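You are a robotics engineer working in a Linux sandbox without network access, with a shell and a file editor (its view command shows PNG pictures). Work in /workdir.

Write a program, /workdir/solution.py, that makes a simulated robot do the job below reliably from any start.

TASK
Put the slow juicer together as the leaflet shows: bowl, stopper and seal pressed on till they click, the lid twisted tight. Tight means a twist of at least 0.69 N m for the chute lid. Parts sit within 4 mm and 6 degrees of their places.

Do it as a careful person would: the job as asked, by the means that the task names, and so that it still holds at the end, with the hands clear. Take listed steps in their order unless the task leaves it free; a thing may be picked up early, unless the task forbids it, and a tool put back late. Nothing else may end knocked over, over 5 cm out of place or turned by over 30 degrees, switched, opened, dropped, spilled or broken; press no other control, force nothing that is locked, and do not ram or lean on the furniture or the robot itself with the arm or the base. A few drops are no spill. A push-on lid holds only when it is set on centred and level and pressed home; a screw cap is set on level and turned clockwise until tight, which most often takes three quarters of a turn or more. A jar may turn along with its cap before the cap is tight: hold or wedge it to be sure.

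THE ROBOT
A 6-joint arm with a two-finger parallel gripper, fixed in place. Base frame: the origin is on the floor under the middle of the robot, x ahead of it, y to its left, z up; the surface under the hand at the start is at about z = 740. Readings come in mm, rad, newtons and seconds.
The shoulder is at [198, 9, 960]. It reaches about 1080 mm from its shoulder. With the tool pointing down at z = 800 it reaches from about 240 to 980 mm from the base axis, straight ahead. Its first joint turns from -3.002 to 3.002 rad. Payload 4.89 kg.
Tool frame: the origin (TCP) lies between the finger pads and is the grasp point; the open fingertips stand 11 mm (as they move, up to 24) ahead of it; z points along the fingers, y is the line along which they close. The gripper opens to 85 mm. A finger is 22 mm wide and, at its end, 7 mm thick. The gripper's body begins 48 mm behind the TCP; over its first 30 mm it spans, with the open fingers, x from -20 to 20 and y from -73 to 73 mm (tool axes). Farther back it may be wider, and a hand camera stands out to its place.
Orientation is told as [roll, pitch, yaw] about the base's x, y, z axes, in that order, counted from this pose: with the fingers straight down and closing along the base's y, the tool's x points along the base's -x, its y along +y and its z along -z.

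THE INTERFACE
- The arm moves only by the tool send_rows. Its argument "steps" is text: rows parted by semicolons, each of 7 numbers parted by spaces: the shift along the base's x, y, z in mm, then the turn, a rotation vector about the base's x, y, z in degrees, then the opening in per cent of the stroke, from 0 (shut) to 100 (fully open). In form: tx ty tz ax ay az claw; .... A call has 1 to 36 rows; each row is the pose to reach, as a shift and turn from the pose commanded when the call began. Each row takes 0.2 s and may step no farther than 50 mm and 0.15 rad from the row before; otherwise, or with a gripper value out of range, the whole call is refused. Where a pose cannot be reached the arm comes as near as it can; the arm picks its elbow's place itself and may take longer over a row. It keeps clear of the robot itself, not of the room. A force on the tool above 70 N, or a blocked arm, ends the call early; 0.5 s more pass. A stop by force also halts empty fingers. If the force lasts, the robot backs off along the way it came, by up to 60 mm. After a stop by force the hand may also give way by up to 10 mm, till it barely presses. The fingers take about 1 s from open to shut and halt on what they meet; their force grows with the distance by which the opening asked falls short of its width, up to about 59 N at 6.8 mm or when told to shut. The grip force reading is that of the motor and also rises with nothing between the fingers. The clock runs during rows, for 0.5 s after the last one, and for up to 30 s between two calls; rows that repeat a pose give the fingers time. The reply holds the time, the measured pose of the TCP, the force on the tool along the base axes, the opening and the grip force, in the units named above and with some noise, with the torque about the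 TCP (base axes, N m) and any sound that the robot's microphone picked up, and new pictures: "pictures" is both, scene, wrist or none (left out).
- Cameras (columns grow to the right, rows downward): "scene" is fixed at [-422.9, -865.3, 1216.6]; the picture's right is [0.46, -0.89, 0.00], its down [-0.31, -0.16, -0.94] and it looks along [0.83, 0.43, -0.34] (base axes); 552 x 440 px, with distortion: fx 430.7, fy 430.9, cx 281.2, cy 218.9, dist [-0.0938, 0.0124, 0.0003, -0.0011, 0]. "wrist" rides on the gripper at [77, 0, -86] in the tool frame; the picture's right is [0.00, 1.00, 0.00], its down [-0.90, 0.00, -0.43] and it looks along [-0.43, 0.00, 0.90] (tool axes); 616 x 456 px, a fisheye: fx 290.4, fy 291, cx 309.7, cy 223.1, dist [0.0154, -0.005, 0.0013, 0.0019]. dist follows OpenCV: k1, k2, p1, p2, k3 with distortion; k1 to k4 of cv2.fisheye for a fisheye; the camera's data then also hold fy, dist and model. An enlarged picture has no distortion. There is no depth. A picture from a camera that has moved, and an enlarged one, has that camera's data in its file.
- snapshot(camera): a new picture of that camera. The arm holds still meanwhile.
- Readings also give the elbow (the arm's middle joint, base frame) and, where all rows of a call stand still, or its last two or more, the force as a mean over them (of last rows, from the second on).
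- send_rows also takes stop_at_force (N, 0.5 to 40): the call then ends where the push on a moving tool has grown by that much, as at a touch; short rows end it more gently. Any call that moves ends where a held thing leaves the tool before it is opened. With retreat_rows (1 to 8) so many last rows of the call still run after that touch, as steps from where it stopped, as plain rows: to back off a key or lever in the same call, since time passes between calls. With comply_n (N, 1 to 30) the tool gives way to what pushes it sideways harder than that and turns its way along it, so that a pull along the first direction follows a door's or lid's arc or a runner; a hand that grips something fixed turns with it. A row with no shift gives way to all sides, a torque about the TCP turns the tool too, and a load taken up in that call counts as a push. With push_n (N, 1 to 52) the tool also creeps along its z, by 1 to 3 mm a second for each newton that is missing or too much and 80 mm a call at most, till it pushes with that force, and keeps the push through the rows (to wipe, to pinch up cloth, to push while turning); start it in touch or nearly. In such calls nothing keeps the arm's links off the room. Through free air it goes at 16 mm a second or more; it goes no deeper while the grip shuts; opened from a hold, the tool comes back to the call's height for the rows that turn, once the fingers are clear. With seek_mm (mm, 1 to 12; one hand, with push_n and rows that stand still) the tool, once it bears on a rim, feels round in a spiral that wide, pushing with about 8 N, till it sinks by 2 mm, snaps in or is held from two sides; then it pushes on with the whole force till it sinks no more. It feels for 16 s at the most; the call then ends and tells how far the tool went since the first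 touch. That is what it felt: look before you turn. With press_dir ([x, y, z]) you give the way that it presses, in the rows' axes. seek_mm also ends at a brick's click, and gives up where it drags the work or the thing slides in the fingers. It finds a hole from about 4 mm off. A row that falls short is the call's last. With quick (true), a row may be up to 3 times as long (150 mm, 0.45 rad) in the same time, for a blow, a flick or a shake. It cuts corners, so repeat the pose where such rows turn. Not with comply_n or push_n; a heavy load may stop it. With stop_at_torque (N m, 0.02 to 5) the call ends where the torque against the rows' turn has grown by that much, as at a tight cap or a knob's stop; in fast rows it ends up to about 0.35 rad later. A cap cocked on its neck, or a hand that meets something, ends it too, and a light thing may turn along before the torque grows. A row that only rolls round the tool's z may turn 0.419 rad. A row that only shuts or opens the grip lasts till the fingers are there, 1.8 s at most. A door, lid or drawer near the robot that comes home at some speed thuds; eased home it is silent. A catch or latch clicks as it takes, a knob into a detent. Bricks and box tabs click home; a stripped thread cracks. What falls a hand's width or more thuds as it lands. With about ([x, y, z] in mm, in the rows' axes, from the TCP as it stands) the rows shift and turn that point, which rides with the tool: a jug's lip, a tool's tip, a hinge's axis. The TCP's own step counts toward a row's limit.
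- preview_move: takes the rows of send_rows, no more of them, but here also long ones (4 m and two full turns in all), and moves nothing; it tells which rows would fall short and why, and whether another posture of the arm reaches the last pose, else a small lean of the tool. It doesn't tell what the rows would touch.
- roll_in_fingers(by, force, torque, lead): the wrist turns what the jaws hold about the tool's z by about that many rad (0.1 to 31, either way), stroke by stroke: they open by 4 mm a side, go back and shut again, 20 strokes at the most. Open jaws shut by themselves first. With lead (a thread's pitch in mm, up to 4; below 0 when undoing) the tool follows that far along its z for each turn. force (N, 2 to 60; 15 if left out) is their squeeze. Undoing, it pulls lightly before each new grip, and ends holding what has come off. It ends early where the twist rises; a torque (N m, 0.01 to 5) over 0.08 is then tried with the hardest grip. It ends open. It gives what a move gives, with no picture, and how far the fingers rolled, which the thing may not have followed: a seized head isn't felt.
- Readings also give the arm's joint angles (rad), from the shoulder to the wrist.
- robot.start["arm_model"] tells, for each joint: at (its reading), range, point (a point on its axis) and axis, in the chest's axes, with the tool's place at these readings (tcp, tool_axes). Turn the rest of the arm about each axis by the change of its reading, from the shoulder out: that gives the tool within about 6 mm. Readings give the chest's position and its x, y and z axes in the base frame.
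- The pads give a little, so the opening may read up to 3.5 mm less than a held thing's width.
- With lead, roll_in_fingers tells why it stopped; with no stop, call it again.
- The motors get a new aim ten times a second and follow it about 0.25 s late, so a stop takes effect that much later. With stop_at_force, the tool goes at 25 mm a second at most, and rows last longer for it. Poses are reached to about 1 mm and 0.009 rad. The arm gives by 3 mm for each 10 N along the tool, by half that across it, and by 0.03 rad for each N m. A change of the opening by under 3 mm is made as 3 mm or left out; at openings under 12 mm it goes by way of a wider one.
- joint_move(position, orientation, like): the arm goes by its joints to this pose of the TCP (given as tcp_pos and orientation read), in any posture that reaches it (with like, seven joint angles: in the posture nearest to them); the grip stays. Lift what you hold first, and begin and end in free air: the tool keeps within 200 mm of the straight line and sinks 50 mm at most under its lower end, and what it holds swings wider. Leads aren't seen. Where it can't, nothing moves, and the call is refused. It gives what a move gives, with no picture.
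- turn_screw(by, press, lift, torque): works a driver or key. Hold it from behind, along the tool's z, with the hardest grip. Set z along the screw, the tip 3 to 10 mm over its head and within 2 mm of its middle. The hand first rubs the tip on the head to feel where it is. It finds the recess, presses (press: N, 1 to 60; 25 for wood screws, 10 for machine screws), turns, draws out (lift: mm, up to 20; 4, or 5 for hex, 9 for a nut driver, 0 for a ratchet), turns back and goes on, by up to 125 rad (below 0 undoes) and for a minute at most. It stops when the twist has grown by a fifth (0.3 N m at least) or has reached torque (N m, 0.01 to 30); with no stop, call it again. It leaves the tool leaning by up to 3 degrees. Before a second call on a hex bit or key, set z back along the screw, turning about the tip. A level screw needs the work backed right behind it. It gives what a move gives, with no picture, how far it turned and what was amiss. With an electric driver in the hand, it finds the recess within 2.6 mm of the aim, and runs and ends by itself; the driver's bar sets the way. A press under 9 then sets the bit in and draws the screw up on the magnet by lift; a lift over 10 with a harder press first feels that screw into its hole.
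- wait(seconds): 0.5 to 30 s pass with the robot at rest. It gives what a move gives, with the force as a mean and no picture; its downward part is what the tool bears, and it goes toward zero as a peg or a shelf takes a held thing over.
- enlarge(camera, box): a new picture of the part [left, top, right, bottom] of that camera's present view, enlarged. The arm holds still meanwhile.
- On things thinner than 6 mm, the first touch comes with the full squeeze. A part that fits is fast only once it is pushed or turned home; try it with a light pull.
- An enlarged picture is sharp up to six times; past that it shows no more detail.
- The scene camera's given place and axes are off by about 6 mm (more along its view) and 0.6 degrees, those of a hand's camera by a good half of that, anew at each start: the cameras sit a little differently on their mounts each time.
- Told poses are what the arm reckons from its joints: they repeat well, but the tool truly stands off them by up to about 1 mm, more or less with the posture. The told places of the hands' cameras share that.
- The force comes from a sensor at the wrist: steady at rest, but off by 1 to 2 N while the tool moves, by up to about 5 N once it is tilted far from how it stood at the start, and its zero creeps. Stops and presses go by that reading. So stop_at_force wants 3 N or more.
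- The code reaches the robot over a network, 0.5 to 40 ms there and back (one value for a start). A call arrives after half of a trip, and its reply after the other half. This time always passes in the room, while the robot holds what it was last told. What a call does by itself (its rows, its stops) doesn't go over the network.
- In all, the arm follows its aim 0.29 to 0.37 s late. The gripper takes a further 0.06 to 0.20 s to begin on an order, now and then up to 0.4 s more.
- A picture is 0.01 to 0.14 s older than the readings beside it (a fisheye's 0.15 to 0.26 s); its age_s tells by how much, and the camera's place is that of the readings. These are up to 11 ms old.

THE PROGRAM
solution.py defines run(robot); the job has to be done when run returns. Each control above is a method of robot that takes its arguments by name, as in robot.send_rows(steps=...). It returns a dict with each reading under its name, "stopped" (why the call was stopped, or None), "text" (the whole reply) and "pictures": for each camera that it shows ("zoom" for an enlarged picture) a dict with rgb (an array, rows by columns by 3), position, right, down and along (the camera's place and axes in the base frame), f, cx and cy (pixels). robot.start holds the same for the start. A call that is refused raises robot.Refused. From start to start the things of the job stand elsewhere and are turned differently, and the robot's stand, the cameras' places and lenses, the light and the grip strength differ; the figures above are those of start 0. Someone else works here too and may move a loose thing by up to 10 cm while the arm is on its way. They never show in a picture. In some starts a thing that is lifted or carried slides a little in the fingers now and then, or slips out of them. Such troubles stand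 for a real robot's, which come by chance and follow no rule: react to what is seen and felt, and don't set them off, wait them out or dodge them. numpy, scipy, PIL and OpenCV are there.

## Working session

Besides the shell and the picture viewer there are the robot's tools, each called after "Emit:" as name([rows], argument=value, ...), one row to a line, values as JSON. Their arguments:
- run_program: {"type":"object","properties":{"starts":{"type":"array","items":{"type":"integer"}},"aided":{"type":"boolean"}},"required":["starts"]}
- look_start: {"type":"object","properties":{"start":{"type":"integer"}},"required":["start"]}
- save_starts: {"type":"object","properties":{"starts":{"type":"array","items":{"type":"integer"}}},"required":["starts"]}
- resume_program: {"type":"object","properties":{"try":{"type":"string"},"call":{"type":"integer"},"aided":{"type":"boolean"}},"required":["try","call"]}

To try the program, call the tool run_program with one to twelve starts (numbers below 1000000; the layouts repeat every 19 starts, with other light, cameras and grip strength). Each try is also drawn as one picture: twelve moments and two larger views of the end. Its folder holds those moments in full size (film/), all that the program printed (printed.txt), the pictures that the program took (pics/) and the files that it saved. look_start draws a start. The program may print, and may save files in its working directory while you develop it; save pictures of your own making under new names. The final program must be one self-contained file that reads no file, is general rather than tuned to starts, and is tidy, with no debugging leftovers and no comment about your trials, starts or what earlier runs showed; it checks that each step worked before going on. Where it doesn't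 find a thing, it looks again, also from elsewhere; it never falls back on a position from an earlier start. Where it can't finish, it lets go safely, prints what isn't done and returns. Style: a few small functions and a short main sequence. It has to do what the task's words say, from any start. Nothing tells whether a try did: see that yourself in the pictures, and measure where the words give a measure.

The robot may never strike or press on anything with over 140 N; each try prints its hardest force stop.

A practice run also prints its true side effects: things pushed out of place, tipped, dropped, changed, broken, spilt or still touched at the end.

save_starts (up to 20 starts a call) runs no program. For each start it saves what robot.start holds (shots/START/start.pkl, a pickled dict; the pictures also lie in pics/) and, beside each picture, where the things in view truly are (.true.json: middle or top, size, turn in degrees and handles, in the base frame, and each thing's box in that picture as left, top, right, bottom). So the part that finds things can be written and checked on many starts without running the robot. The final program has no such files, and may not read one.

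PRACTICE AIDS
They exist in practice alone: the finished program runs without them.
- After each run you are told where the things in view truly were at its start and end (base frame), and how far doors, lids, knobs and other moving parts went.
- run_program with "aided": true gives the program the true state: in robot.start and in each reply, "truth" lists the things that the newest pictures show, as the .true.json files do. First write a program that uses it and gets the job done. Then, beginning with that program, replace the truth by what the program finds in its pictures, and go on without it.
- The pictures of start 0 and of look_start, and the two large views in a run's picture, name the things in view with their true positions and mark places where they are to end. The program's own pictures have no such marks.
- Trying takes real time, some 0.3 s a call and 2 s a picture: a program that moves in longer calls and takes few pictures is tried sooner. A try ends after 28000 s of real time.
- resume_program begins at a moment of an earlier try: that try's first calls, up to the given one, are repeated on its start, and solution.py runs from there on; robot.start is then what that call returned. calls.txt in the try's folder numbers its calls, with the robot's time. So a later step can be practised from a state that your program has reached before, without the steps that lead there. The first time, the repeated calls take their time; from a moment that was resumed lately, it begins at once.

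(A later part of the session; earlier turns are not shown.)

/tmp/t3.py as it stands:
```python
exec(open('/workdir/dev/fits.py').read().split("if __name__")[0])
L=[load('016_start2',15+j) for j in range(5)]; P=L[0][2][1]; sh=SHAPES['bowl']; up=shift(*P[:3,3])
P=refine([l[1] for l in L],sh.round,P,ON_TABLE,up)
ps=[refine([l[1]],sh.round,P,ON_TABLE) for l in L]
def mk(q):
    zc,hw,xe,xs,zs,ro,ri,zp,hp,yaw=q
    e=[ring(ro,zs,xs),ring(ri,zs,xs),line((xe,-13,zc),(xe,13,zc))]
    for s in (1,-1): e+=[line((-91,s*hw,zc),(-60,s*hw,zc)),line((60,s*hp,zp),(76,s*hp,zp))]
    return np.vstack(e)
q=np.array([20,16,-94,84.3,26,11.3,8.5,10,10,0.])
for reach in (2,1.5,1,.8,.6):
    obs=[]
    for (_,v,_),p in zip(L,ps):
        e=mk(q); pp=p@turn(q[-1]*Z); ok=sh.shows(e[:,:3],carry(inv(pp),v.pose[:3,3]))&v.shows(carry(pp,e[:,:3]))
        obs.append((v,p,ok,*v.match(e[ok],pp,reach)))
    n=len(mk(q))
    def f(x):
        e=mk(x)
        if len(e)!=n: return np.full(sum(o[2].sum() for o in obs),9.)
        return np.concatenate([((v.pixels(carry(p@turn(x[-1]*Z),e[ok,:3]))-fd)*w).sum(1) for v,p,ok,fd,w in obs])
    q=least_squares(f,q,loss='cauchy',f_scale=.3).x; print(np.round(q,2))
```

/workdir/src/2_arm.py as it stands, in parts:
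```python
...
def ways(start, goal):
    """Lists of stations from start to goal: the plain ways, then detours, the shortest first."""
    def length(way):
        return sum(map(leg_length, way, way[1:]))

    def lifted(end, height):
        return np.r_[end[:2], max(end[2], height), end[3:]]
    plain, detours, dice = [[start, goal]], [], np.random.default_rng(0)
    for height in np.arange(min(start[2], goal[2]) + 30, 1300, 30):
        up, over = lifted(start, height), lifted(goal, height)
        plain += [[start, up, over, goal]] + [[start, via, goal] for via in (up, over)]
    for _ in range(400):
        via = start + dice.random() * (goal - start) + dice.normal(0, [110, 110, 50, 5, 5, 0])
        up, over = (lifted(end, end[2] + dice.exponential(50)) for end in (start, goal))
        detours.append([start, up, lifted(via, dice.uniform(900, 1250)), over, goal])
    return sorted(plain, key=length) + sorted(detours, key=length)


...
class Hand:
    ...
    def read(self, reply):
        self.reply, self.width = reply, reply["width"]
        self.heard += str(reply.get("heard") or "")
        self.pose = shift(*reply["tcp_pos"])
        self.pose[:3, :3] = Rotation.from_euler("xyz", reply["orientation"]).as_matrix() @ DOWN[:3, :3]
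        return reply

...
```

```bash
cd /workdir && cat src/4_parts.py src/5_plan.py
```

```text
# ----------------------------------------------------------- finding the parts

# Where the fingers take a part: the height over its foot, the width that they close on, the radius
# of the wall that they pinch (0 if they take it across), and how much narrower they are told to go.
Hold = namedtuple("Hold", "height width wall squeeze", defaults=(0, 8))


@dataclass
class Part:
    """Where a part belongs on the motor, and how it is handled."""
    seat: tuple         # x and z of its foot in the motor's frame
    sink: float         # how far it goes down from first entering to its seat
    hold: Hold          # for putting it in; the height is that of the fingertips
    turning: list       # holds for turning it over
    key: float = 0      # it fits only at multiples of this turn
    press: tuple = ()   # height of the face and opening of the fingers that click it home
    play: float = 0     # how much too high it may stay until it is pressed or twisted home


CUP_HOLDS = Hold(44, 67, 0, 5), [Hold(40, 66.6, 0, 5), Hold(64, 3, 32.2)]
PARTS = {
    "cup": Part((-100.9, 9.2), 5, *CUP_HOLDS),
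    "beaker": Part((100.9, 9.2), 5, *CUP_HOLDS),
    "sieve": Part((100.9, 65), 14, Hold(15.5, 69.8, 0, 5), [Hold(20, 69.6, 0, 5), Hold(25, 3, 33.3)]),
    "bowl": Part((0, 115.1), 48, Hold(26, 3, 54.4), [Hold(42, 3, 54.4)], key=360, press=(6, 43), play=1),
    "stopper": Part((84.7, 126.6), 14, Hold(16, 21.8), [Hold(16.8, 21.8)], press=(28, 0), play=3),
    "seal": Part((0, 121.8), 42, Hold(4.2, 25.9, 0, 10), [Hold(1.5, 47.7, 0, 16), Hold(9, 25.9, 0, 10)],
                 press=(3, 32), play=34),
    "frame": Part((0, 122), 46, Hold(48.5, 5, 48.8), [Hold(56, 5, 48.8), Hold(3, 7.8, 47.5)]),
    "basket": Part((0, 122), 60, Hold(62, 3, 43.05), [Hold(12, 73), Hold(67, 3, 43.05)]),
    "auger": Part((0, 136), 58, Hold(46, 13.8), [Hold(20, 50, 0, 12), Hold(53, 13.8)], key=180),
    "lid": Part((0, 158), 36, Hold(68, 44), [Hold(66, 44), Hold(6, 3.4, 58.5)], play=2),
    "hopper": Part((0, 242.8), 12, Hold(35.5, 3, 44.1), [Hold(7, 52), Hold(40, 3, 44.1)]),
    "pusher": Part((0, 208.8), 50, Hold(75, 27.6), [Hold(36, 35.4), Hold(83, 27.6)]),
}
SURE = 0.4      # the rating from which a fit counts


def seat_of(room, name):
    x, z = PARTS[name].seat
    return room.motor @ shift(x, 0, z)


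def middle(name, pose):
    return carry(pose, SHAPES[name].height / 2 * Z)


def peaks(view, shape, rest, half, count, wood):
    """The likeliest level shifts of this resting pose, by the picture's edges and colours."""
    step = float(np.clip(half / 60, 1.5, 3))
    offsets = grid(span(half, step), span(half, step))
    scores = view.likeness(shape, slid(rest, offsets), step / 2, wood)
    for _ in range(count):
        best = offsets[scores.argmax()]
        scores[norm(offsets - best, axis=1) < 12] = -1
        yield slid(rest, best[None])[0]


def best_spin(views, shape, pose, half):
    """The pose turned about its own axis till the edges that tell its turn fit best."""
    keys = shape.rims[len(shape.round.rims):]

    def support(view, pose):
        eye = carry(inv(pose), view.pose[:3, 3])
        seen = keys[view.shows(carry(pose, keys[:, :3])) & shape.shows(keys[:, :3], eye)]
        return view.agreement(seen, pose[None], 0.6)[0] * len(seen)
    turns = span(half, 1.25) if len(keys) else [0]
    return max((pose @ turn(a * Z) for a in turns), key=lambda pose: sum(support(view, pose) for view in views))


def on_the_level(views, shape, pose):
    """Fits a resting part closely, leaving its height and tilt as they are."""
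    return refine(views, shape, pose, [4, 4, 0, 0, 0, 2], shift(*pose[:3, 3]))


def pin_down(view, shape, pose, spin):
    """Fits a resting part that is known to within a few mm."""
    pose = best_of(view, shape.round, slid(pose, grid(span(4, 0.8), span(4, 0.8))), 0.5)
    if abs(pose[2, 2]) < 0.9:
        pose = best_turned(view, shape.round, pose, span(12, 3), grid(span(6, 1), span(6, 1)), 0.7)
    return on_the_level([view], shape, best_spin([view], shape, pose, spin))


def sightings(view, name, rests, half, wood, spin=180):
    """Rated poses of the part round these resting poses, two for each way to rest, the best first."""
    shape, found = SHAPES[name], []
    for _, alike in itertools.groupby(rests, lambda rest: round(tilt_of(rest))):
        rough = [pose for rest in alike for pose in peaks(view, shape.round, rest, half, 1 if half < 30 else 4, wood)]
        rough.sort(key=lambda pose: -view.rating(shape.round, pose, wood))
        found += [pin_down(view, shape, pose, spin) for pose in rough[:2]]
    return sorted(((view.rating(shape, pose, wood), pose) for pose in found), key=lambda s: -s[0])


def taken(room, name, pose):
    """Whether another part is known to stand at this spot of the table."""
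    return any(norm(middle(name, pose) - middle(other, at)) < 0.8 * SHAPES[other].radius
               for other, at in room.parts.items() if other != name and on_table(other, at))


def on_table(name, pose):
    return carry(pose, SHAPES[name].hull)[:, 2].min() < TABLE + 4


def table_spots(room):
    return [room.motor @ shift(x, y) for x, y in
            ((260, -140), (260, 130), (0, 170), (-260, 160), (-260, -140), (0, -170))]


def survey(hand, room):
    """Looks over the table round the motor and notes where the parts stand."""
    views = [hand.look(carry(spot, 30 * Z), 200, 430) for spot in table_spots(room)]
    room.wood = np.median([view.tone[::9, ::9] ** 2 + 2 for view in views], axis=(0, 1, 2))
    found = []
    for name, (view, spot) in itertools.product(PARTS, zip(views, table_spots(room))):
        rest = spot @ SHAPES[name].rests()[-1 if name == "stopper" else 0]
        found += [(rating, name, pose) for rating, pose in sightings(view, name, [rest], 230, room.wood)]
    for rating, name, pose in sorted(found, key=lambda s: -s[0]):
        if rating > SURE and name not in room.parts and not taken(room, name, pose):
            room.parts[name] = pose
            log("survey", name, rating, middle(name, pose))


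def all_rests(name, spot):
    """Every way in which the part can rest on the table at this spot."""
    return [shift(*spot[:2], TABLE) @ turn(yaw * Z) @ rest for rest in SHAPES[name].rests()
            for yaw in (np.arange(0, 360, 15) if abs(rest[2, 2]) < 0.9 else [0])]


def two_views(hand, room, name, spot):
    """Slanted pictures from two sides of a spot where the part may be."""
    radius, views = SHAPES[name].radius, []
    for aside in (0, 80):
        yaw = heading(-hand.pose[:3, 0]) + np.copysign(aside, arm_posture(hand.pose[None])[1][0])
        views.append(hand.look(spot, 55 + radius, 170 + radius, yaw, -17))
        views[-1].screens = room.screens(name, spot)
    return views


def freely(views, shape, pose, reaches=(2.2, 1.5, 0.9, 0.6)):
    """Fits a part closely in all its freedoms."""
    return refine(views, shape, pose, [2, 2, 2, 2, 2, 1], pose @ shift(z=shape.height / 2), reaches)


def seat_fits(views, room, name, spot):
    """Poses of the part at its seat or on the way down to it."""
    shape, seat = SHAPES[name], seat_of(room, name)
    if norm(spot - middle(name, seat)) < 30:
        for height in np.arange(0, PARTS[name].sink, 4):
            yield freely(views, shape, raised(seat, height))


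def table_fits(views, room, name, spot):
    """Poses of the part resting on the table near this spot, or propped up a little."""
    for view in views if spot[2] < TABLE + 50 else ():
        for _, pose in sightings(view, name, all_rests(name, spot), 35, room.wood)[:4]:
            yield on_the_level(views, SHAPES[name], pose)
            yield freely(views, SHAPES[name], pose, (4, 3, 2, 1.2, 0.8, 0.6))


def tumbled_fits(views, room, name, spot):
    """Poses of the part at any height and angle near this spot."""
    shape = SHAPES[name]

    def best(centre, turns, offsets, blur):
        found = []
        for turned in turns:
            poses = slid(centre @ turned @ shift(z=-shape.height / 2), offsets)
            scores = np.min([view.likeness(shape.round, poses, blur, room.wood) for view in views], axis=0)
            found.append((scores.max(), poses[scores.argmax()]))
        return [pose for _, pose in sorted(found, key=lambda s: -s[0])]
    anyhow = [turn(yaw * Z) @ turn(tilt * Y) for tilt in range(0, 181, 15)
              for yaw in np.linspace(0, 360, 1 + int(23 * np.sin(np.radians(tilt))), endpoint=False)]
    slightly = [turn([*tilt, 0]) for tilt in grid(span(8, 4), span(8, 4))]
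    for pose in best(shift(*spot), anyhow, grid(*[span(48, 6)] * 3), 2.5)[:16]:
        pose = best(pose @ shift(z=shape.height / 2), slightly, grid(*[span(6, 1.5)] * 3), 1)[0]
        yield freely(views, shape, best_spin(views, shape, freely(views, shape.round, pose), 180))


def look_for(hand, room, name, spot):
    """Whether the part is seen near this spot, in whatever pose; notes that pose."""
    shape, views = SHAPES[name], two_views(hand, room, name, spot)
    room.parts.pop(name, None)
    for search in (seat_fits, table_fits, tumbled_fits):
        poses = [pose for pose in search(views, room, name, spot) if not taken(room, name, pose)]
        ratings = [np.mean([view.rating(shape, pose, room.wood) for view in views]) for pose in poses]
        if poses:
            best = np.argmax(ratings + 0.04 * np.array([is_resting(name, pose) for pose in poses]))
            log("look", name, search.__name__, np.sort(ratings)[::-1][:4], carry(inv(seat_of(room, name)), poses[best][:3, 3]), middle(name, poses[best]), tilt_of(poses[best]), view=views[0], fit=(name, poses[best]))
            log("look#", view=views[1], fit=(name, poses[best]))
            if ratings[best] > SURE:
                room.parts[name] = poses[best]
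                break
    return name in room.parts


def is_resting(name, pose):
    """Whether this is exactly one of the part's poses at rest on the table."""
    return any(np.allclose((raised(rest, TABLE) - pose)[2, 2:], 0, atol=0.01) for rest in SHAPES[name].rests())


def locate(hand, room, name):
    """Looks for the part where it was last seen, then all over the table, then on the juicer."""
    seat, level = middle(name, seat_of(room, name)), TABLE + SHAPES[name].height / 2
    last = [np.r_[middle(name, room.parts[name])[:2], level]] if name in room.parts else []
    near = [seat for spot in last if norm((spot - seat)[:2]) < 70]
    near += [spot for spot in last if norm((spot - room.motor[:3, 3])[:2]) > 70]
    if any(look_for(hand, room, name, spot) for spot in near):
        return
    for spot in last + [pose[:3, 3] for pose in table_spots(room)]:
        view = hand.look(np.r_[spot[:2], TABLE + 30], 200, 400)
        for rating, pose in sightings(view, name, all_rests(name, spot), 180, room.wood)[:2]:
            log("wide", name, rating, middle(name, pose), tilt_of(pose), view=view, fit=(name, pose))
            if (rating > 0.7 * SURE and not taken(room, name, pose)
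                    and look_for(hand, room, name, middle(name, pose))):
                return
    on_juicer = carry(room.motor, np.array([[0, 0, 150], [100, 0, 50], [-100, 0, 50]]))
    if not any(look_for(hand, room, name, spot) for spot in [seat, *on_juicer]):
        raise Mishap(f"the {name} is not found")


# ------------------------------------------------------------ planning grasps

PAD = 4.0           # the point of the pads that bears on a part lies this far behind the fingertips
APPROACH = 70       # from this far the fingers come straight at a part
TOO_AWKWARD = 130


def tool_at(point, yaw, lean, width):
    """The tool's pose with its pads on this point."""
    return backed(shift(*point) @ turn(yaw * Z) @ turn(lean * Y) @ DOWN, tip_reach(width) - PAD)


def open_for(width):
    return min(STROKE, width + 26)


def let_go_for(width):
    return min(STROKE, width + 14)


def spins(step):
    return np.array([turn(angle * Z) for angle in np.arange(0, 360, step)])


def awkwardness(room, name, tools, width, back=APPROACH):
    """A cost for tool poses with little space round them or with the last joint near its end."""
    balls = hand_balls(width)
    spaces = np.min([room.spaces(backed(tools, share * back), balls, [name]) for share in (0, 0.3, 1)], axis=0)
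    fingers, rest = spaces[:, :FINGER_BALLS].min(axis=1), spaces[:, FINGER_BALLS:].min(axis=1)
    roll = np.abs(arm_posture(tools)[1])
    return (roll / 40 + np.maximum(0, roll - 140) / 2 + np.maximum(0, 8 - fingers) + 40 * np.maximum(0, -fingers)
            + np.maximum(0, 22 - rest) + 10 * np.maximum(0, 5 - rest))


def plan_fitting(room, name):
    """The cost, grasp (in the part's frame) and pose at the seat that leave most room to put a part in."""
    part, hold = PARTS[name], PARTS[name].hold
    choices = grid(np.arange(0, 360, 15), np.arange(0, -41, -8), (1, -1) if hold.wall else (0,))
    leans = np.radians(choices[:, 1])
    heights = hold.height + PAD * np.cos(leans) - 11 * np.sin(leans)
    grasps = np.array([turn(spin * Z) @ tool_at([0, side * hold.wall, height], 0, lean, hold.width)
                       for (spin, lean, side), height in zip(choices, heights)])
    costs = awkwardness(room, name, room.parts[name] @ grasps, open_for(hold.width)) - 0.8 * choices[:, 1]
    if name == "bowl":
        costs += 40 * np.sin(np.radians(choices[:, 0])) ** 4
    seats, plans = seat_of(room, name) @ spins(part.key or 15), []
    for i in np.argsort(costs)[:max(24, 288 // len(seats))]:
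        tools, width = seats @ grasps[i], let_go_for(hold.width)
        there = np.maximum(awkwardness(room, name, tools, width),
                           awkwardness(room, name, raised(tools, part.sink + 20), width, 0))
        plans.append((costs[i] + there.min(), grasps[i], seats[there.argmin()]))
    return min(plans, key=lambda plan: plan[0])


def next_rest(name, pose):
    """The resting pose to which one regrasp can turn the part on its way to upright."""
    shape, tilt = SHAPES[name], tilt_of(pose)
    rest = [rest for rest in shape.rests() if tilt_of(rest) < max(1, tilt - 35)][-1]
    if tilt - tilt_of(rest) < 115:
        return rest
    toppling = turn((tilt - 112) * Y)
    return raised(toppling, -carry(toppling, shape.hull)[:, 2].min())


def turning_grasps(name, before, after):
    """Holds and grasps with which a part can be taken in one pose and set down in the other."""
    for hold, side, split in itertools.product(PARTS[name].turning, (0, 180), span(24, 12)):
        slant = split - (tilt_of(before) + tilt_of(after)) / 2
        leans = np.radians([tilt_of(pose) + slant for pose in (before, after)])
        heights = np.array([carry(pose, hold.height * Z)[2] - TABLE for pose in (before, after)])
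        depth = min(12, *(heights - 1 - 11 * np.abs(np.sin(leans))) / np.cos(leans))
        balls = hand_balls(let_go_for(hold.width))
        for flank in {hold.wall, -hold.wall} if depth > 2 and np.abs(leans).max() < 1.3 else ():
            grasp = shift(0, flank, hold.height) @ turn(slant * Y) @ turn(side * Z) @ DOWN
            grasp = backed(grasp, tip_reach(hold.width) - depth)
            if all((SHAPES[name].distance(carry(backed(grasp, back), balls[:, :3])) > balls[:, 3]).all()
                   for back in (0, 8, 16)):
                yield hold, grasp, 15 * (hold != PARTS[name].turning[0]) + abs(split) / 4 + (12 - depth) / 2


def landings(room, name, rest, near):
    """The resting pose at a few open spots of the table near this point, in all turns, with costs."""
    local = grid(span(300, 20), np.arange(-170, 171, 20), [0])
    spots = carry(room.motor, local)
    space = np.min([room.gap(spots + z * Z, [name], floor=False) for z in (16, 50)], axis=0) - SHAPES[name].radius
    reach = np.abs(norm((spots - SHOULDER)[:, :2], axis=1) - 620)
    costs = (norm((spots - near)[:, :2], axis=1) / 12 + np.maximum(0, 70 - space) / 3 + 5 * np.maximum(0, 15 - space)
             + np.maximum(0, reach - 110) / 5 + np.maximum(0, -90 - local[:, 1]) / 3)
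    costs[np.hypot(local[:, 0], local[:, 1]) < 70] = np.inf
    chosen = []
    for _ in range(5):
        chosen.append((spots[costs.argmin()], costs.min()))
        costs[norm(spots - chosen[-1][0], axis=1) < 70] = np.inf
    return (np.vstack([shift(*spot) @ spins(20) @ rest for spot, _ in chosen]),
            np.repeat([cost for _, cost in chosen], len(spins(20))))


def plan_moving(room, name):
    """The cost, hold, grasp and end pose to bring a part nearer to upright, or else into the open."""
    start, plans = room.parts[name], []
    turns = turn(heading(-start[2, :2]) * Z) @ spins(20)
    same = min(SHAPES[name].rests(), key=lambda rest: abs(tilt_of(rest) - tilt_of(start)))
    for rest, detour in ((next_rest(name, start), 0), (same, 60)):
        ends, end_costs = landings(room, name, rest, middle(name, start))
        if 20 < tilt_of(rest) < 160:
            onward = [awkwardness(room, name, ends @ grasp, open_for(hold.width)) + cost
                      for hold, grasp, cost in turning_grasps(name, ends[0], raised(next_rest(name, rest), TABLE))]
            end_costs += np.min(onward + [np.full(len(ends), 80)], axis=0)
        for hold, grasp, cost in turning_grasps(name, start, ends[0]):
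            picks = start @ turns @ grasp
            here = (awkwardness(room, name, picks, let_go_for(hold.width) + 4) + cost
                    - 5 * picks[:, 2, 0] + 60 * picks[:, 2, 1] ** 2)
            if here.min() < TOO_AWKWARD:
                there = awkwardness(room, name, ends @ grasp, let_go_for(hold.width))
                swing = 1.5 * norm(picks[:, None, :3, 1] - (ends @ grasp)[:, :3, 1], axis=2) ** 2
                total = here[:, None] + there + swing + end_costs + detour
                i, j = np.unravel_index(total.argmin(), total.shape)
                plans.append((total[i, j], max(here[i], there[j]), hold, turns[i] @ grasp, ends[j] @ inv(turns[i])))
    return min(plans, key=lambda plan: plan[0])[1:] if plans else (np.inf, None, None, None)
```

```bash
cd /workdir && cat src/6_job.py dev/log.py dev/e3.py dev/t3.py dev/off.py dev/fits.py dev/stat.py
```

```text
# ------------------------------------------------------------ taking and placing

def see_again(hand, room, name, half):
    """Fits the part afresh from where the hand is; fails if it is no longer there."""
    pose = room.parts[name]
    points = carry(pose, SHAPES[name].hull)
    view = hand.picture(np.vstack([points + half * way for way in (X, -X, Y, -Y)]))
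    view.screens = room.screens(name, pose[:3, 3])
    rating, seen = sightings(view, name, [pose], half, room.wood, spin=2 * half)[0]
    log("see", name, rating, seen[:3, 3] - pose[:3, 3], norm(turn_of(seen @ inv(pose))), view=view, fit=(name, seen))
    if rating < 0.7 * SURE or norm(turn_of(seen @ inv(pose))) > half:
        raise Mishap(f"the {name} is not where it was")
    room.parts[name] = seen


def view_of_load(hand, room):
    """A picture of the held part, and the frame of the pads that hold it."""
    points = carry(hand.pose @ hand.load.pose, SHAPES[hand.load.name].hull)
    view = hand.picture(np.vstack([points + 8 * way for way in (X, -X, Y, -Y, -Z)]))
    view.screens = room.screens(hand.load.name, points.mean(axis=0))
    return view, view.hand[0] @ shift(z=tip_reach(hand.width) - 2 * PAD)


def in_the_pads(view, shape, pose, pads):
    """Fits a held part closely."""
    slack = [1, 1, 1, 0.7, 1, 0.5]
    pose = best_spin([view], shape, refine([view], shape, pose, slack, pads, (2.5, 1.5)), 25)
    return refine([view], shape, pose, slack, pads, (1.2, 0.8, 0.6))


def note_grip(hand, room, hold):
    """Measures the part that was just gripped and still rests; a soft one is squashed by the grip."""
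    load, shape = hand.load, SHAPES[hand.load.name]
    view, pads = view_of_load(hand, room)
    tool = view.hand[0]
    expected = tool @ np.diag([1, min(1, hand.width / hold.width) if load.name == "seal" else 1, 1, 1]) @ load.pose
    level = refine([view], shape, expected, [2, 2, 0, 0.1, 0.1, 0.5], reaches=(2.5, 1.5, 0.9, 0.6))
    fit = in_the_pads(view, shape, level, pads)
    load.pose = inv(tool) @ level @ inv(expected) @ tool @ load.pose
    load.fit, load.rating = inv(tool) @ fit, view.rating(shape, fit, room.wood)
    log("gripped", load.name, load.rating, level[:3, 3] - expected[:3, 3], fit[:3, 3] - level[:3, 3], hand.width, hand.reply["finger_force"], view=view, fit=(load.name, fit))
    if load.rating < 0.4 * SURE or hand.width < (0.5 if load.name == "seal" else 0.8) * hold.width - 1:
        hand.let_go()
        hand.fingers(open_for(hold.width))
        raise Mishap(f"the fingers have missed the {load.name}")


def gauge(hand, room):
    """Measures whether the part has slid in the fingers, and by how much."""
    load, shape = hand.load, SHAPES[hand.load.name]
    view, pads = view_of_load(hand, room)
    tool = view.hand[0]
    unmoved = tool @ load.fit
    slides = np.array([shift(x, 0, z) @ turn(a * Y) for x, z, a in grid(span(9, 1.5), span(15, 1.5), span(18, 2))])
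    rough = best_of(view, shape, pads @ slides @ inv(pads) @ unmoved, 0.8)
    fits = [unmoved, in_the_pads(view, shape, unmoved, pads), in_the_pads(view, shape, rough, pads)]
    ratings = np.array([view.rating(shape, fit, room.wood) for fit in fits])
    best = np.argmax(ratings - [0, 0.04, 0.09])
    pose = inv(tool) @ fits[best] @ inv(load.fit) @ load.pose
    log("gauge", load.name, ratings, int(best), pose[:3, 3] - load.pose[:3, 3], turn_of(pose @ inv(load.pose)), hand.width, view=view, fit=(load.name, fits[best]))
    if ratings[best] < 0.4 * load.rating:
        raise Mishap(f"the {load.name} has shifted in the fingers")
    load.pose, load.fit = pose, inv(tool) @ fits[best]


def lift_clear(hand, room):
    """Lifts the held part straight up till it is free of what stands round it."""
    heights = np.arange(25, 95, 5)
    spaces = room.spaces(np.array([raised(hand.pose, h) for h in heights]), hand.balls(), leeway=7).min(axis=1)
    hand.rise(heights[np.minimum(spaces, 14).argmax()])


def take(hand, room, name, hold, grasp, opening):
    """Grips the part, after two last looks on the way in, and lifts it."""
    hand.opening = opening
    hand.travel(backed(room.parts[name] @ grasp, APPROACH))
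    see_again(hand, room, name, 14)
    hand.settle(backed(room.parts[name] @ grasp, APPROACH))
    if not hand.glide(backed(hand.pose, -APPROACH), 6, stop_at_force=6):
        raise Mishap(f"the fingers met something at the {name}")
    see_again(hand, room, name, 5)
    hand.settle(room.parts[name] @ grasp)
    hand.fingers(hold.width - hold.squeeze)
    source = room.parts.pop(name)
    hand.load = Load(name, inv(hand.pose) @ source, hand.width, source)
    note_grip(hand, room, hold)
    lift_clear(hand, room)
    gauge(hand, room)


def release(hand):
    """Opens the fingers where the part now rests and draws them off."""
    width = hand.load.width
    hand.let_go()
    hand.fingers(let_go_for(width))
    hand.glide(backed(hand.pose, APPROACH), 15)


def height_over(hand, target):
    return (hand.pose @ hand.load.pose)[2, 3] - target[2, 3]


def touch_down(hand, target, height):
    """From this height over its target, lowers the held part till it touches."""
    hand.settle(raised(target @ inv(hand.load.pose), height), hand.load.pose[:3, 3])
    hand.rise(-height - 6, 4, stop_at_force=5)
    log("lowered", carry(inv(target), (hand.pose @ hand.load.pose)[:3, 3]), hand.reply["contact_force"], bool(hand.reply["stopped"]))


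def lower(hand, room, target, sink, aside=np.zeros(3)):
    """Carries the held part over its target, measures it in the fingers and lowers it."""
    hand.travel(shift(*aside) @ raised(target @ inv(hand.load.pose), sink + 15))
    gauge(hand, room)
    touch_down(hand, target, sink + 6)


def work_in(hand, room, seat):
    """Gets a part that has come to rest above its seat all the way down: by feel, then from above again."""
    part = PARTS[hand.load.name]

    def is_in():
        return -4 < height_over(hand, seat) < 3 + part.play
    for tries in range(4):
        if is_in():
            return
        if tries % 2:
            hand.rise(part.sink + 15 - height_over(hand, seat))
            gauge(hand, room)
            touch_down(hand, seat, part.sink + 6)
        else:
            hand.follow([hand.pose] * 3, push_n=9, seek_mm=3, press_dir=[0, 0, -1])
            gauge(hand, room)
            log("felt", carry(inv(seat), (hand.pose @ hand.load.pose)[:3, 3]), hand.reply["contact_force"], hand.reply["ft_torque"])
    if not is_in():
        raise Mishap(f"the {hand.load.name} does not go in")


def move_over(hand, room, name, helping=False):
    """Turns a part toward upright or sets it in the open; if it is hemmed in, moves its neighbour."""
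    cost, hold, grasp, end = plan_moving(room, name)
    log("turning", name, cost, hold and list(hold), *([station(room.parts[name] @ grasp)[3:], station(end @ grasp)[3:], tilt_of(room.parts[name]), tilt_of(end), middle(name, end) - middle(name, room.parts[name])] if hold else []))
    if cost < TOO_AWKWARD:
        take(hand, room, name, hold, grasp, min(STROKE, let_go_for(hold.width) + 4))
        lower(hand, room, end, 4)
        release(hand)
        return locate(hand, room, name)
    gaps = {other: SHAPES[other].distance(carry(inv(pose) @ room.parts[name], SHAPES[name].hull)).min()
            for other, pose in room.parts.items() if other != name and on_table(other, pose)}
    if helping or min(gaps.values(), default=99) > 60:
        raise Mishap(f"there is no room to take the {name}")
    neighbour = min(gaps, key=gaps.get)
    locate(hand, room, neighbour)
    move_over(hand, room, neighbour, helping=True)
    locate(hand, room, name)


def put_in(hand, room, name):
    """Stands the part up if need be, carries it to its seat and lets go of it there."""
    part = PARTS[name]
    for _ in range(6):
        cost, grasp, seat = plan_fitting(room, name) if tilt_of(room.parts[name]) < 30 else (np.inf, None, None)
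        if cost < TOO_AWKWARD:
            log("plan", name, cost, station(room.parts[name] @ grasp)[3:], station(seat @ grasp)[3:])
            take(hand, room, name, part.hold, grasp, open_for(part.hold.width))
            lower(hand, room, seat, part.sink, -14 * (name == "cup") * room.motor[:3, 0])
            work_in(hand, room, seat)
            return release(hand)
        move_over(hand, room, name)
    raise Mishap(f"the {name} does not stand up")


def recover(hand, room):
    """After a mishap: sets down on the table what is still held, and draws the hand back."""
    for _ in range(4):
        with suppress(Mishap, hand.robot.Refused):
            if not hand.load:
                return hand.glide(backed(hand.pose, 45), 6, stop_at_force=10)
            name, grasp, rest = hand.load.name, inv(hand.load.pose), hand.load.source.copy()
            rest[:3, 3] -= [*middle(name, rest)[:2], carry(rest, SHAPES[name].hull)[:, 2].min()]
            ends, costs = landings(room, name, rest, hand.load.source[:3, 3])
            end = ends[(costs + awkwardness(room, name, ends @ grasp, let_go_for(hand.width))).argmin()]
            lift_clear(hand, room)
            hand.travel(raised(end @ grasp, 40))
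            hand.rise(-55, 5, stop_at_force=5)
            return release(hand)
    if hand.load:
        hand.rise(TABLE - hand.pose[2, 3], 5, stop_at_force=5)
        release(hand)


# ------------------------------------------------------------------ fastening

TIGHT = 1.0     # N m; the lid is turned till it takes this twist, well over the 0.69 asked


def press_home(hand, room, name):
    """Presses on the part with the fingertips, harder and harder, till it clicks and stays."""
    height, opening = PARTS[name].press
    face, yaws = carry(seat_of(room, name), (height + PAD) * Z), span(180, 15)
    tools = np.array([tool_at(face, heading(-hand.pose[:3, 0]) + yaw, 0, opening) for yaw in yaws])
    tool = tools[(awkwardness(room, name, tools, opening) + np.abs(yaws) / 30).argmin()]
    hand.fingers(opening)
    hand.travel(raised(tool, 60))
    for _ in range(2):
        hand.settle(raised(tool, 60))
        hand.rise(-65, 5, stop_at_force=5)
        hand.heard = ""
        for force in (12, 20, 28, 36, 44, 52, 52):
            hand.follow([hand.pose] * 6, push_n=force)
            log("push", force, hand.pose[2, 3] - tool[2, 3], hand.reply["contact_force"], hand.reply["ft_torque"], hand.width, hand.reply["finger_force"])
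            if "snap" in hand.heard:
                break
        hand.rise(65)
        if hand.heard.rfind("snap") > hand.heard.rfind("pop"):
            return
    raise Mishap(f"the {name} does not click")


def twist_tight(hand, room):
    """Grips the lid's chute, the fingertips bearing on its top, and turns it clockwise to its stop."""
    width = PARTS["lid"].hold.width
    top = carry(seat_of(room, "lid"), (47.5 + PAD) * Z)
    tools = np.array([tool_at(top, yaw, 0, width) for yaw in span(180, 10)])
    strokes = [awkwardness(room, "lid", tools @ turn(a * Z), let_go_for(width)) for a in (0, 75, 150)]
    tool = tools[(np.sum(strokes, axis=0) + 1000 * (arm_posture(tools)[1] > 0)).argmin()]
    hand.opening = let_go_for(width)
    hand.travel(raised(tool, 65))
    hand.settle(raised(tool, 65))
    if not hand.rise(-60, 6, stop_at_force=6):
        raise Mishap("the fingers met something at the lid")
    hand.settle(raised(tool, 1))
    zero, twist, turned, push = hand.reply["ft_torque"][2], 0, 0, 5
    hand.fingers(0)
    while twist < TIGHT and turned < 150:
        step = np.clip((0.7 - twist) / 0.045, 1.5, 12)
        hand.follow([hand.pose @ turn(step * share * Z) for share in (0.4, 0.8, 1, 1)], push_n=push)
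        twist, turned = hand.reply["ft_torque"][2] - zero, turned + step
        push = 25 if twist > 0.25 else push
        log("twist", turned, twist, hand.pose[:3, 3] - tool[:3, 3], hand.reply["contact_force"], hand.width)
    hand.follow([hand.pose @ turn(-1.5 * Z)] * 3, push_n=2)
    hand.fingers(let_go_for(width))
    hand.rise(65)
    if twist < TIGHT:
        raise Mishap("the lid does not come tight")


# ------------------------------------------------------------------- the job

def sits(room, name, play=0.0):
    """Whether the part was last seen at its seat, or at most `play` above it."""
    off, key = inv(seat_of(room, name)) @ room.parts[name], PARTS[name].key
    spin = abs(wrap(heading(off[:3, 0]) * 360 / key)) * key / 360 if key else 0
    return (norm(off[:2, 3]) < 3.2 + play / 8 and -3 < off[2, 3] < 3 + play
            and max(tilt_of(off), spin) < 4.5 + play / 2)


def check(hand, room, name, play=0.0):
    """Looks at the part's seat and fails unless the part sits there."""
    locate(hand, room, name)
    if not sits(room, name, play):
        raise Mishap(f"the {name} does not sit in its place")


def install(hand, room, name):
    """Puts one part in and makes it fast, trying again after a mishap."""
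    part = PARTS[name]
    for tries in range(8):
        try:
            if tries or name not in room.parts:
                locate(hand, room, name)
            if not sits(room, name, part.play):
                put_in(hand, room, name)
                check(hand, room, name, part.play)
            if part.press:
                press_home(hand, room, name)
            elif name == "lid":
                twist_tight(hand, room)
            return part.play and check(hand, room, name)
        except (Mishap, hand.robot.Refused) as mishap:
            print(f"{name}: {mishap}")
            save(hand, room, "mishap")
            recover(hand, room)
            if "not found" in str(mishap): break
    raise Mishap(f"the {name} could not be put in")


import pickle, os, builtins, traceback
FITS=[]; QUIET=set(); LOUD=False; CLOCK=[0,0]
def out(*a,loud=False):
    builtins.print(f'{CLOCK[0]:4d} {CLOCK[1]:6.1f}',*a,file=open('log.txt','a'))
    if loud or (LOUD and a[0] not in QUIET): builtins.print(*a,flush=True)
def print(*a,**k): out(*a,loud=True)
def log(*a,view=None,fit=None):
    out(*[np.round(np.float64(x),2).tolist() if isinstance(x,(np.ndarray,float,np.floating)) else x for x in a],*([f'#{len(FITS)}'] if view is not None else []))
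    if view is not None:
        FITS.append(1); pickle.dump((a[0],view.lens,inv(camera_pose(view.lens))@view.pose,view.hand,fit),open(f'fit{len(FITS)-1:03d}.pkl','wb'))
class Count:
    def __init__(s,r): s.r=r; s.n=0; s.start=r.start; s.Refused=r.Refused
    def __getattr__(s,k):
        f=getattr(s.r,k)
        def g(**kw):
            s.n+=1; r=f(**kw); CLOCK[:]=s.n,r.get('t',CLOCK[1])
            extra={a:b for a,b in r.items() if a not in KNOWN and 'times' not in a and 'so far' not in a and 'stopped in row' not in a}
            if extra or (r['stopped'] and 'as much as was asked' not in r['stopped']): out('   !',k,(r['stopped'] or '').split(';')[0][:70],extra or '',r.get('tcp_pos'))
            return r
        return g
KNOWN={'stopped','text','t','tcp_pos','orientation','contact_force','ft_torque','width','finger_force','joint angles','elbow','chest position','chest axes','pictures',"joints allow a turn about the tool's z of",'truth','taken','mean force'}
def save(hand,room,tag):
    n=hand.robot.n
    pickle.dump((n,room.__dict__,{k:v for k,v in hand.__dict__.items() if k not in('robot','room','load')},hand.load and hand.load.__dict__),open(f'ck_{n}.pkl','wb')); out('== checkpoint',tag,n)
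def restore(robot,run,n):
    n,r,h,l=pickle.load(open(f'/workdir/runs/{run}/ck_{n}.pkl','rb')); room=Room(); room.__dict__.update(r); hand=Hand.__new__(Hand); hand.heard=''; hand.__dict__.update(h)
    hand.robot=Count(robot); hand.robot.n=n; hand.room=room; hand.load=l and Load(**l); return hand,room
def run(robot):
    robot=Count(robot); room=Room(); hand=Hand(robot,room)
    try:
        find_juicer(hand,room); survey(hand,room); out(room.motor[:3,3],heading(room.motor[:3,0]),sorted(set(PARTS)-set(room.parts))); save(hand,room,'survey')
        for name in PARTS: install(hand,room,name); save(hand,room,name)
        print('ALL DONE')
    except Exception as e: print('FAILED',repr(e)); out(traceback.format_exc())
exec(open('/workdir/dev/off.py').read())
for run in ('048_start8','048_start7','048_start3'):
    n=min(int(f.split('_')[-1][:-4]) for f in glob.glob(f'/workdir/runs/{run}/ck_*.pkl')); hand,room=state(run,n)
    for name in PARTS:
        t=time.time()
        if name=='stopper':
            for k in range(2):
                c,h,g,e=plan_moving(room,name); log(' turn',c,station(room.parts[name]@g)[3:],station(e@g)[3:],carry(inv(room.motor),middle(name,room.parts[name])),carry(inv(room.motor),middle(name,e)),time.time()-t); room.parts[name]=e
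        c,g,seat=plan_fitting(room,name); hold=PARTS[name].hold; src=room.parts.pop(name)
        hand.pose=src@g; hand.width=hold.width; hand.load=Load(name,inv(g),hold.width,src); hand.rise=lambda h:setattr(hand,'pose',raised(hand.pose,h)); lift_clear(hand,room); t1=time.time()
        try: way=hand.plan(raised(seat@g,PARTS[name].sink+15)); log(name,c,station(src@g)[3:],hand.clearance(way),[int(w[2]-740) for w in way],len(route(way,28)),t1-t,time.time()-t1)
        except Mishap as e: print(name,e)
        room.parts[name]=seat
exec(open('/workdir/dev/fits.py').read().split("if __name__")[0])
def log(*a,view=None,fit=None): print(*[np.round(np.float64(x),2).tolist() if isinstance(x,(np.ndarray,float,np.floating)) else x for x in a])
def state(run,n):
    n,r,h,l=pickle.load(open(f'/workdir/runs/{run}/ck_{n}.pkl','rb')); room=Room(); room.__dict__.update(r); hand=Hand.__new__(Hand); hand.__dict__.update(h); hand.room=room; hand.load=l and Load(**l); return hand,room
# usage: python dev/fits.py run n1 n2 ... [cols=3] [size=500]
exec(open('/workdir/dev/viz.py').read())
def load(run,n):
    tag,lens,corr,hand,fit=pickle.load(open(f'/workdir/runs/{run}/fit{int(n):03d}.pkl','rb'))
    return tag,View(lens,camera_pose(lens)@corr,hand),fit
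if __name__=='__main__' and len(sys.argv)>2:
    run=sys.argv[1]; ns=[a for a in sys.argv[2:] if '=' not in a]; o=dict(a.split('=') for a in sys.argv[2:] if '=' in a)
    ims=[]
    for n in ns:
        tag,v,fit=load(run,n); ims.append(draw(v,[fit] if fit and not o.get('raw') else [],int(o.get('size',500)),f'{n} {tag} {fit and fit[0]}'))
    sheet(ims,int(o.get('cols',3)))
import sys,glob,re,collections
D=collections.defaultdict(list)
for f in sorted(glob.glob(f'/workdir/runs/{sys.argv[1]}*/log.txt')):
    cur=None
    for l in open(f):
        w=l.split()
        if len(w)<4: continue
        if w[2]=='plan': cur=w[3]
        if w[2]=='turning': cur='turn-'+w[3]
        if w[2] in('lowered','felt'): D[cur].append(('>' if w[2]=='felt' else ' ')+f"{eval(re.search(r'\[.*?\]',l).group())[2]:.1f}")
        if w[2]=='push': D['push-'+cur].append((' '+w[4]+':' if w[3]=='12' else '')+w[3]+',')
for k,v in D.items(): print(k,''.join(v)[:330])
```

View /workdir/start0/pics/000_scene.png

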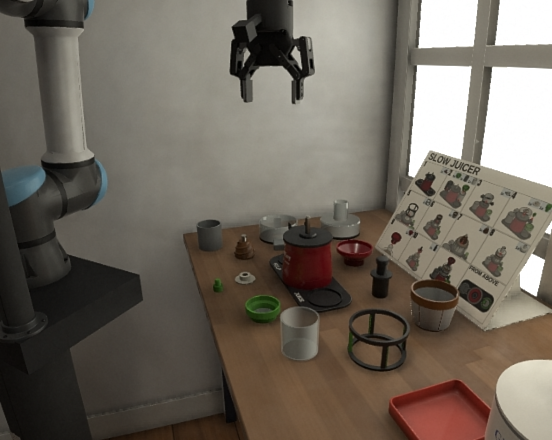

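```bash
cd /workdir && python - <<'E'
import re
s=open('src/2_arm.py').read()
s=s.replace('''    """Lists of stations from start to goal: the plain ways, then detours, the shortest first."""
    def length(way):
        return sum(map(leg_length, way, way[1:]))
''','''    """Lists of stations from start to goal: the plain ways, then detours, the short and low ones first."""
    def length(way):
        return sum(map(leg_length, way, way[1:])) + 4 * max(at[2] for at in way)
''')
open('src/2_arm.py','w').write(s)
E
./build.sh dev/log.py dev/e3.py; cat dev/viz.py | head -20; python dev/t3.py
```

```text
import sys,pickle,json,glob,time,os; sys.path.insert(0,'/workdir')
import numpy as np,cv2
exec(''.join(open(f).read() for f in sorted(glob.glob('/workdir/src/[1-9]*.py'))))
def draw(view,items,size=None,text=None,rot=False):
    im=(255*(view.lens['rgb']/255.)**.7).astype(np.uint8)[:,:,::-1].copy()
    for name,pose in items:
        e=view.edges(SHAPES[name],pose)
        for u in view.pixels(carry(pose,e[:,:3])): cv2.circle(im,np.int32(u.round()),1,(255,255,0),-1)
    if rot: im=im[::-1,::-1].copy()
    if size: im=cv2.resize(im,(size,size),interpolation=cv2.INTER_AREA)
    if text: cv2.putText(im,text,(3,14),0,.45,(0,255,255),1)
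    return im
def sheet(l,n,out='/workdir/pics/g.png'):
    l=list(l)
    while len(l)%n: l.append(np.zeros_like(l[0]))
    cv2.imwrite(out,np.vstack([np.hstack(l[i:i+n]) for i in range(0,len(l),n)]))
def truth(i):
    T={}
    for f in glob.glob(f'/workdir/shots/{i}/pics/*.true.json'):
        for t in json.load(open(f))['things']:
cup 12.62 [-0.0, -0.0, -15.01] 30.42 [86, 116, 90] 39 0.53 0.05
beaker 2.26 [-0.0, 0.0, -90.01] 99.0 [86, 176, 176, 90] 46 0.64 0.15
sieve 2.16 [-0.0, -0.0, -75.01] 99.0 [56, 146, 146, 125] 17 0.66 0.12
bowl 5.73 [-0.0, -0.0, -49.09] 99.0 [74, 254, 254, 227] 33 2.52 0.29
 turn 13.2 [44.83, -3.93, -95.01] [-28.92, -34.47, -40.0] [37.07, -186.28, 14.0] [-220.0, -90.0, 10.93] 0.68
 turn 6.77 [28.92, 34.47, -40.0] [-28.93, -34.47, -40.0] [-220.0, -90.0, 10.93] [-220.0, -90.0, 14.0] 1.08
stopper 2.95 [-0.0, -0.0, -30.0] 35.8 [64, 244, 244, 195] 44 1.86 0.26
seal 23.66 [-0.0, -0.0, -30.01] 99.0 [52, 232, 232, 206] 21 0.69 0.16
frame 1.71 [-0.0, -0.0, -75.01] 35.8 [97, 277, 277, 255] 23 0.79 0.33
basket 5.03 [-0.0, -0.0, -60.01] 99.0 [110, 320, 320, 282] 27 0.86 0.37
auger 0.3 [-0.0, -0.0, -46.3] 99.0 [94, 304, 304, 278] 22 1.6 0.31
lid 13.01 [-8.0, -13.86, -30.01] 29.19 [116, 416, 300] 32 0.94 0.57
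hopper 0.5 [-0.0, -0.0, -60.01] 99.0 [84, 354, 354, 328] 26 1.25 0.68
pusher 7.85 [-0.0, -0.0, -45.01] 99.0 [123, 423, 423, 372] 27 1.36 0.65
tight 9.69 446 [591.58, -215.19, 826.2] [573.67, -473.53, 830.4]
cup 12.65 [-0.0, -0.0, -15.01] 9.69 [86, 116, 90] 39 0.56 4.98
beaker 2.5 [-0.0, 0.0, -90.01] 32.96 [86, 116, 116, 90] 40 0.63 0.07
sieve 1.79 [-0.0, -0.0, -75.01] 99.0 [56, 146, 146, 125] 17 0.67 0.11
bowl 6.36 [-0.0, -0.0, -53.3] 99.0 [74, 254, 254, 227] 41 2.63 0.33
 turn 13.33 [40.78, -19.02, -115.01] [-38.97, -22.5, -60.0] [15.71, -147.85, 14.0] [-240.0, -70.0, 10.93] 0.65
 turn 12.64 [38.97, 22.5, -60.0] [-38.97, -22.5, -60.0] [-240.0, -70.0, 10.93] [-240.0, -70.0, 14.0] 1.17
stopper 2.7 [-0.0, -0.0, -40.0] 35.8 [64, 244, 244, 195] 41 1.98 0.25
seal 24.05 [-0.0, -0.0, -75.01] 99.0 [52, 232, 232, 206] 19 0.75 0.16
frame 1.68 [-0.0, -0.0, -75.01] 35.94 [97, 277, 277, 255] 26 0.75 0.36
basket 5.09 [-0.0, -0.0, -75.01] 30.29 [110, 470, 282] 32 0.87 0.56
auger 1.41 [-0.0, -0.0, -56.96] 99.0 [94, 304, 304, 278] 26 1.65 0.31
lid 12.93 [-11.31, -11.31, -45.01] 31.32 [116, 416, 300] 30 0.92 0.55
tight 29.45 119 [668.73, -639.75, 824.14] [464.12, -566.91, 1068.94]
hopper 1.95 [0.0, -0.0, 14.99] 29.45 [84, 126, 334, 366, 328] 30 1.29 4.26
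tight 31.75 259 [561.59, -661.02, 864.73] [500.96, -542.52, 1113.53]
pusher 15.27 [7.73, -2.07, 74.99] 31.75 [124, 225, 420, 410, 373] 54 1.36 12.0
tight 11.99 446 [651.2, 267.11, 826.2] [790.1, 71.29, 830.4]
cup 12.7 [0.0, -0.0, 29.89] 11.99 [86, 116, 90] 39 0.59 4.94
beaker 2.43 [-0.0, -0.0, -45.11] 99.0 [86, 176, 176, 90] 46 0.66 0.16
sieve 1.95 [-0.0, -0.0, -30.11] 99.0 [56, 146, 146, 125] 17 0.66 0.1
bowl 5.7 [0.0, -0.0, 15.63] 99.0 [74, 254, 254, 227] 43 2.63 0.38
 turn 13.57 [45.0, -0.09, -90.11] [-38.97, -22.5, -60.0] [99.09, -99.66, 14.0] [220.0, -90.0, 10.93] 0.71
 turn 7.21 [-0.0, -0.0, -60.0] [-0.0, -0.0, -80.0] [220.0, -90.0, 10.93] [220.0, -90.0, 10.93] 1.44
stopper 769.67 [49.24, 8.68, -80.0] 99.0 [48, 198, 198, 196] 53 2.25 0.36
seal 23.56 [-0.0, -0.0, -0.11] 99.0 [52, 232, 232, 206] 24 0.76 0.2
frame 1.62 [-0.0, -0.0, -45.11] 35.81 [97, 277, 277, 255] 28 0.82 0.36
basket 4.94 [-0.0, -0.0, -30.11] 26.79 [110, 440, 282] 30 0.96 0.58
auger 1.61 [0.0, -0.0, 50.84] 99.0 [94, 304, 304, 278] 33 1.69 0.51
lid 19.48 [6.17, -23.19, 14.89] 33.02 [117, 417, 301] 30 0.91 0.55
tight 28.78 181 [957.81, 15.22, 824.14] [801.4, 12.96, 1068.94]
hopper 8.25 [-0.0, -0.0, -15.11] 28.78 [84, 134, 350, 345, 328] 32 1.25 4.79
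tight 99.0 182 [939.05, -172.8, 864.73] [787.3, -28.91, 1113.53]
pusher 7.35 [2.06, -7.73, 14.89] 99.0 [124, 225, 420, 410, 373] 27 1.17 4.29
```

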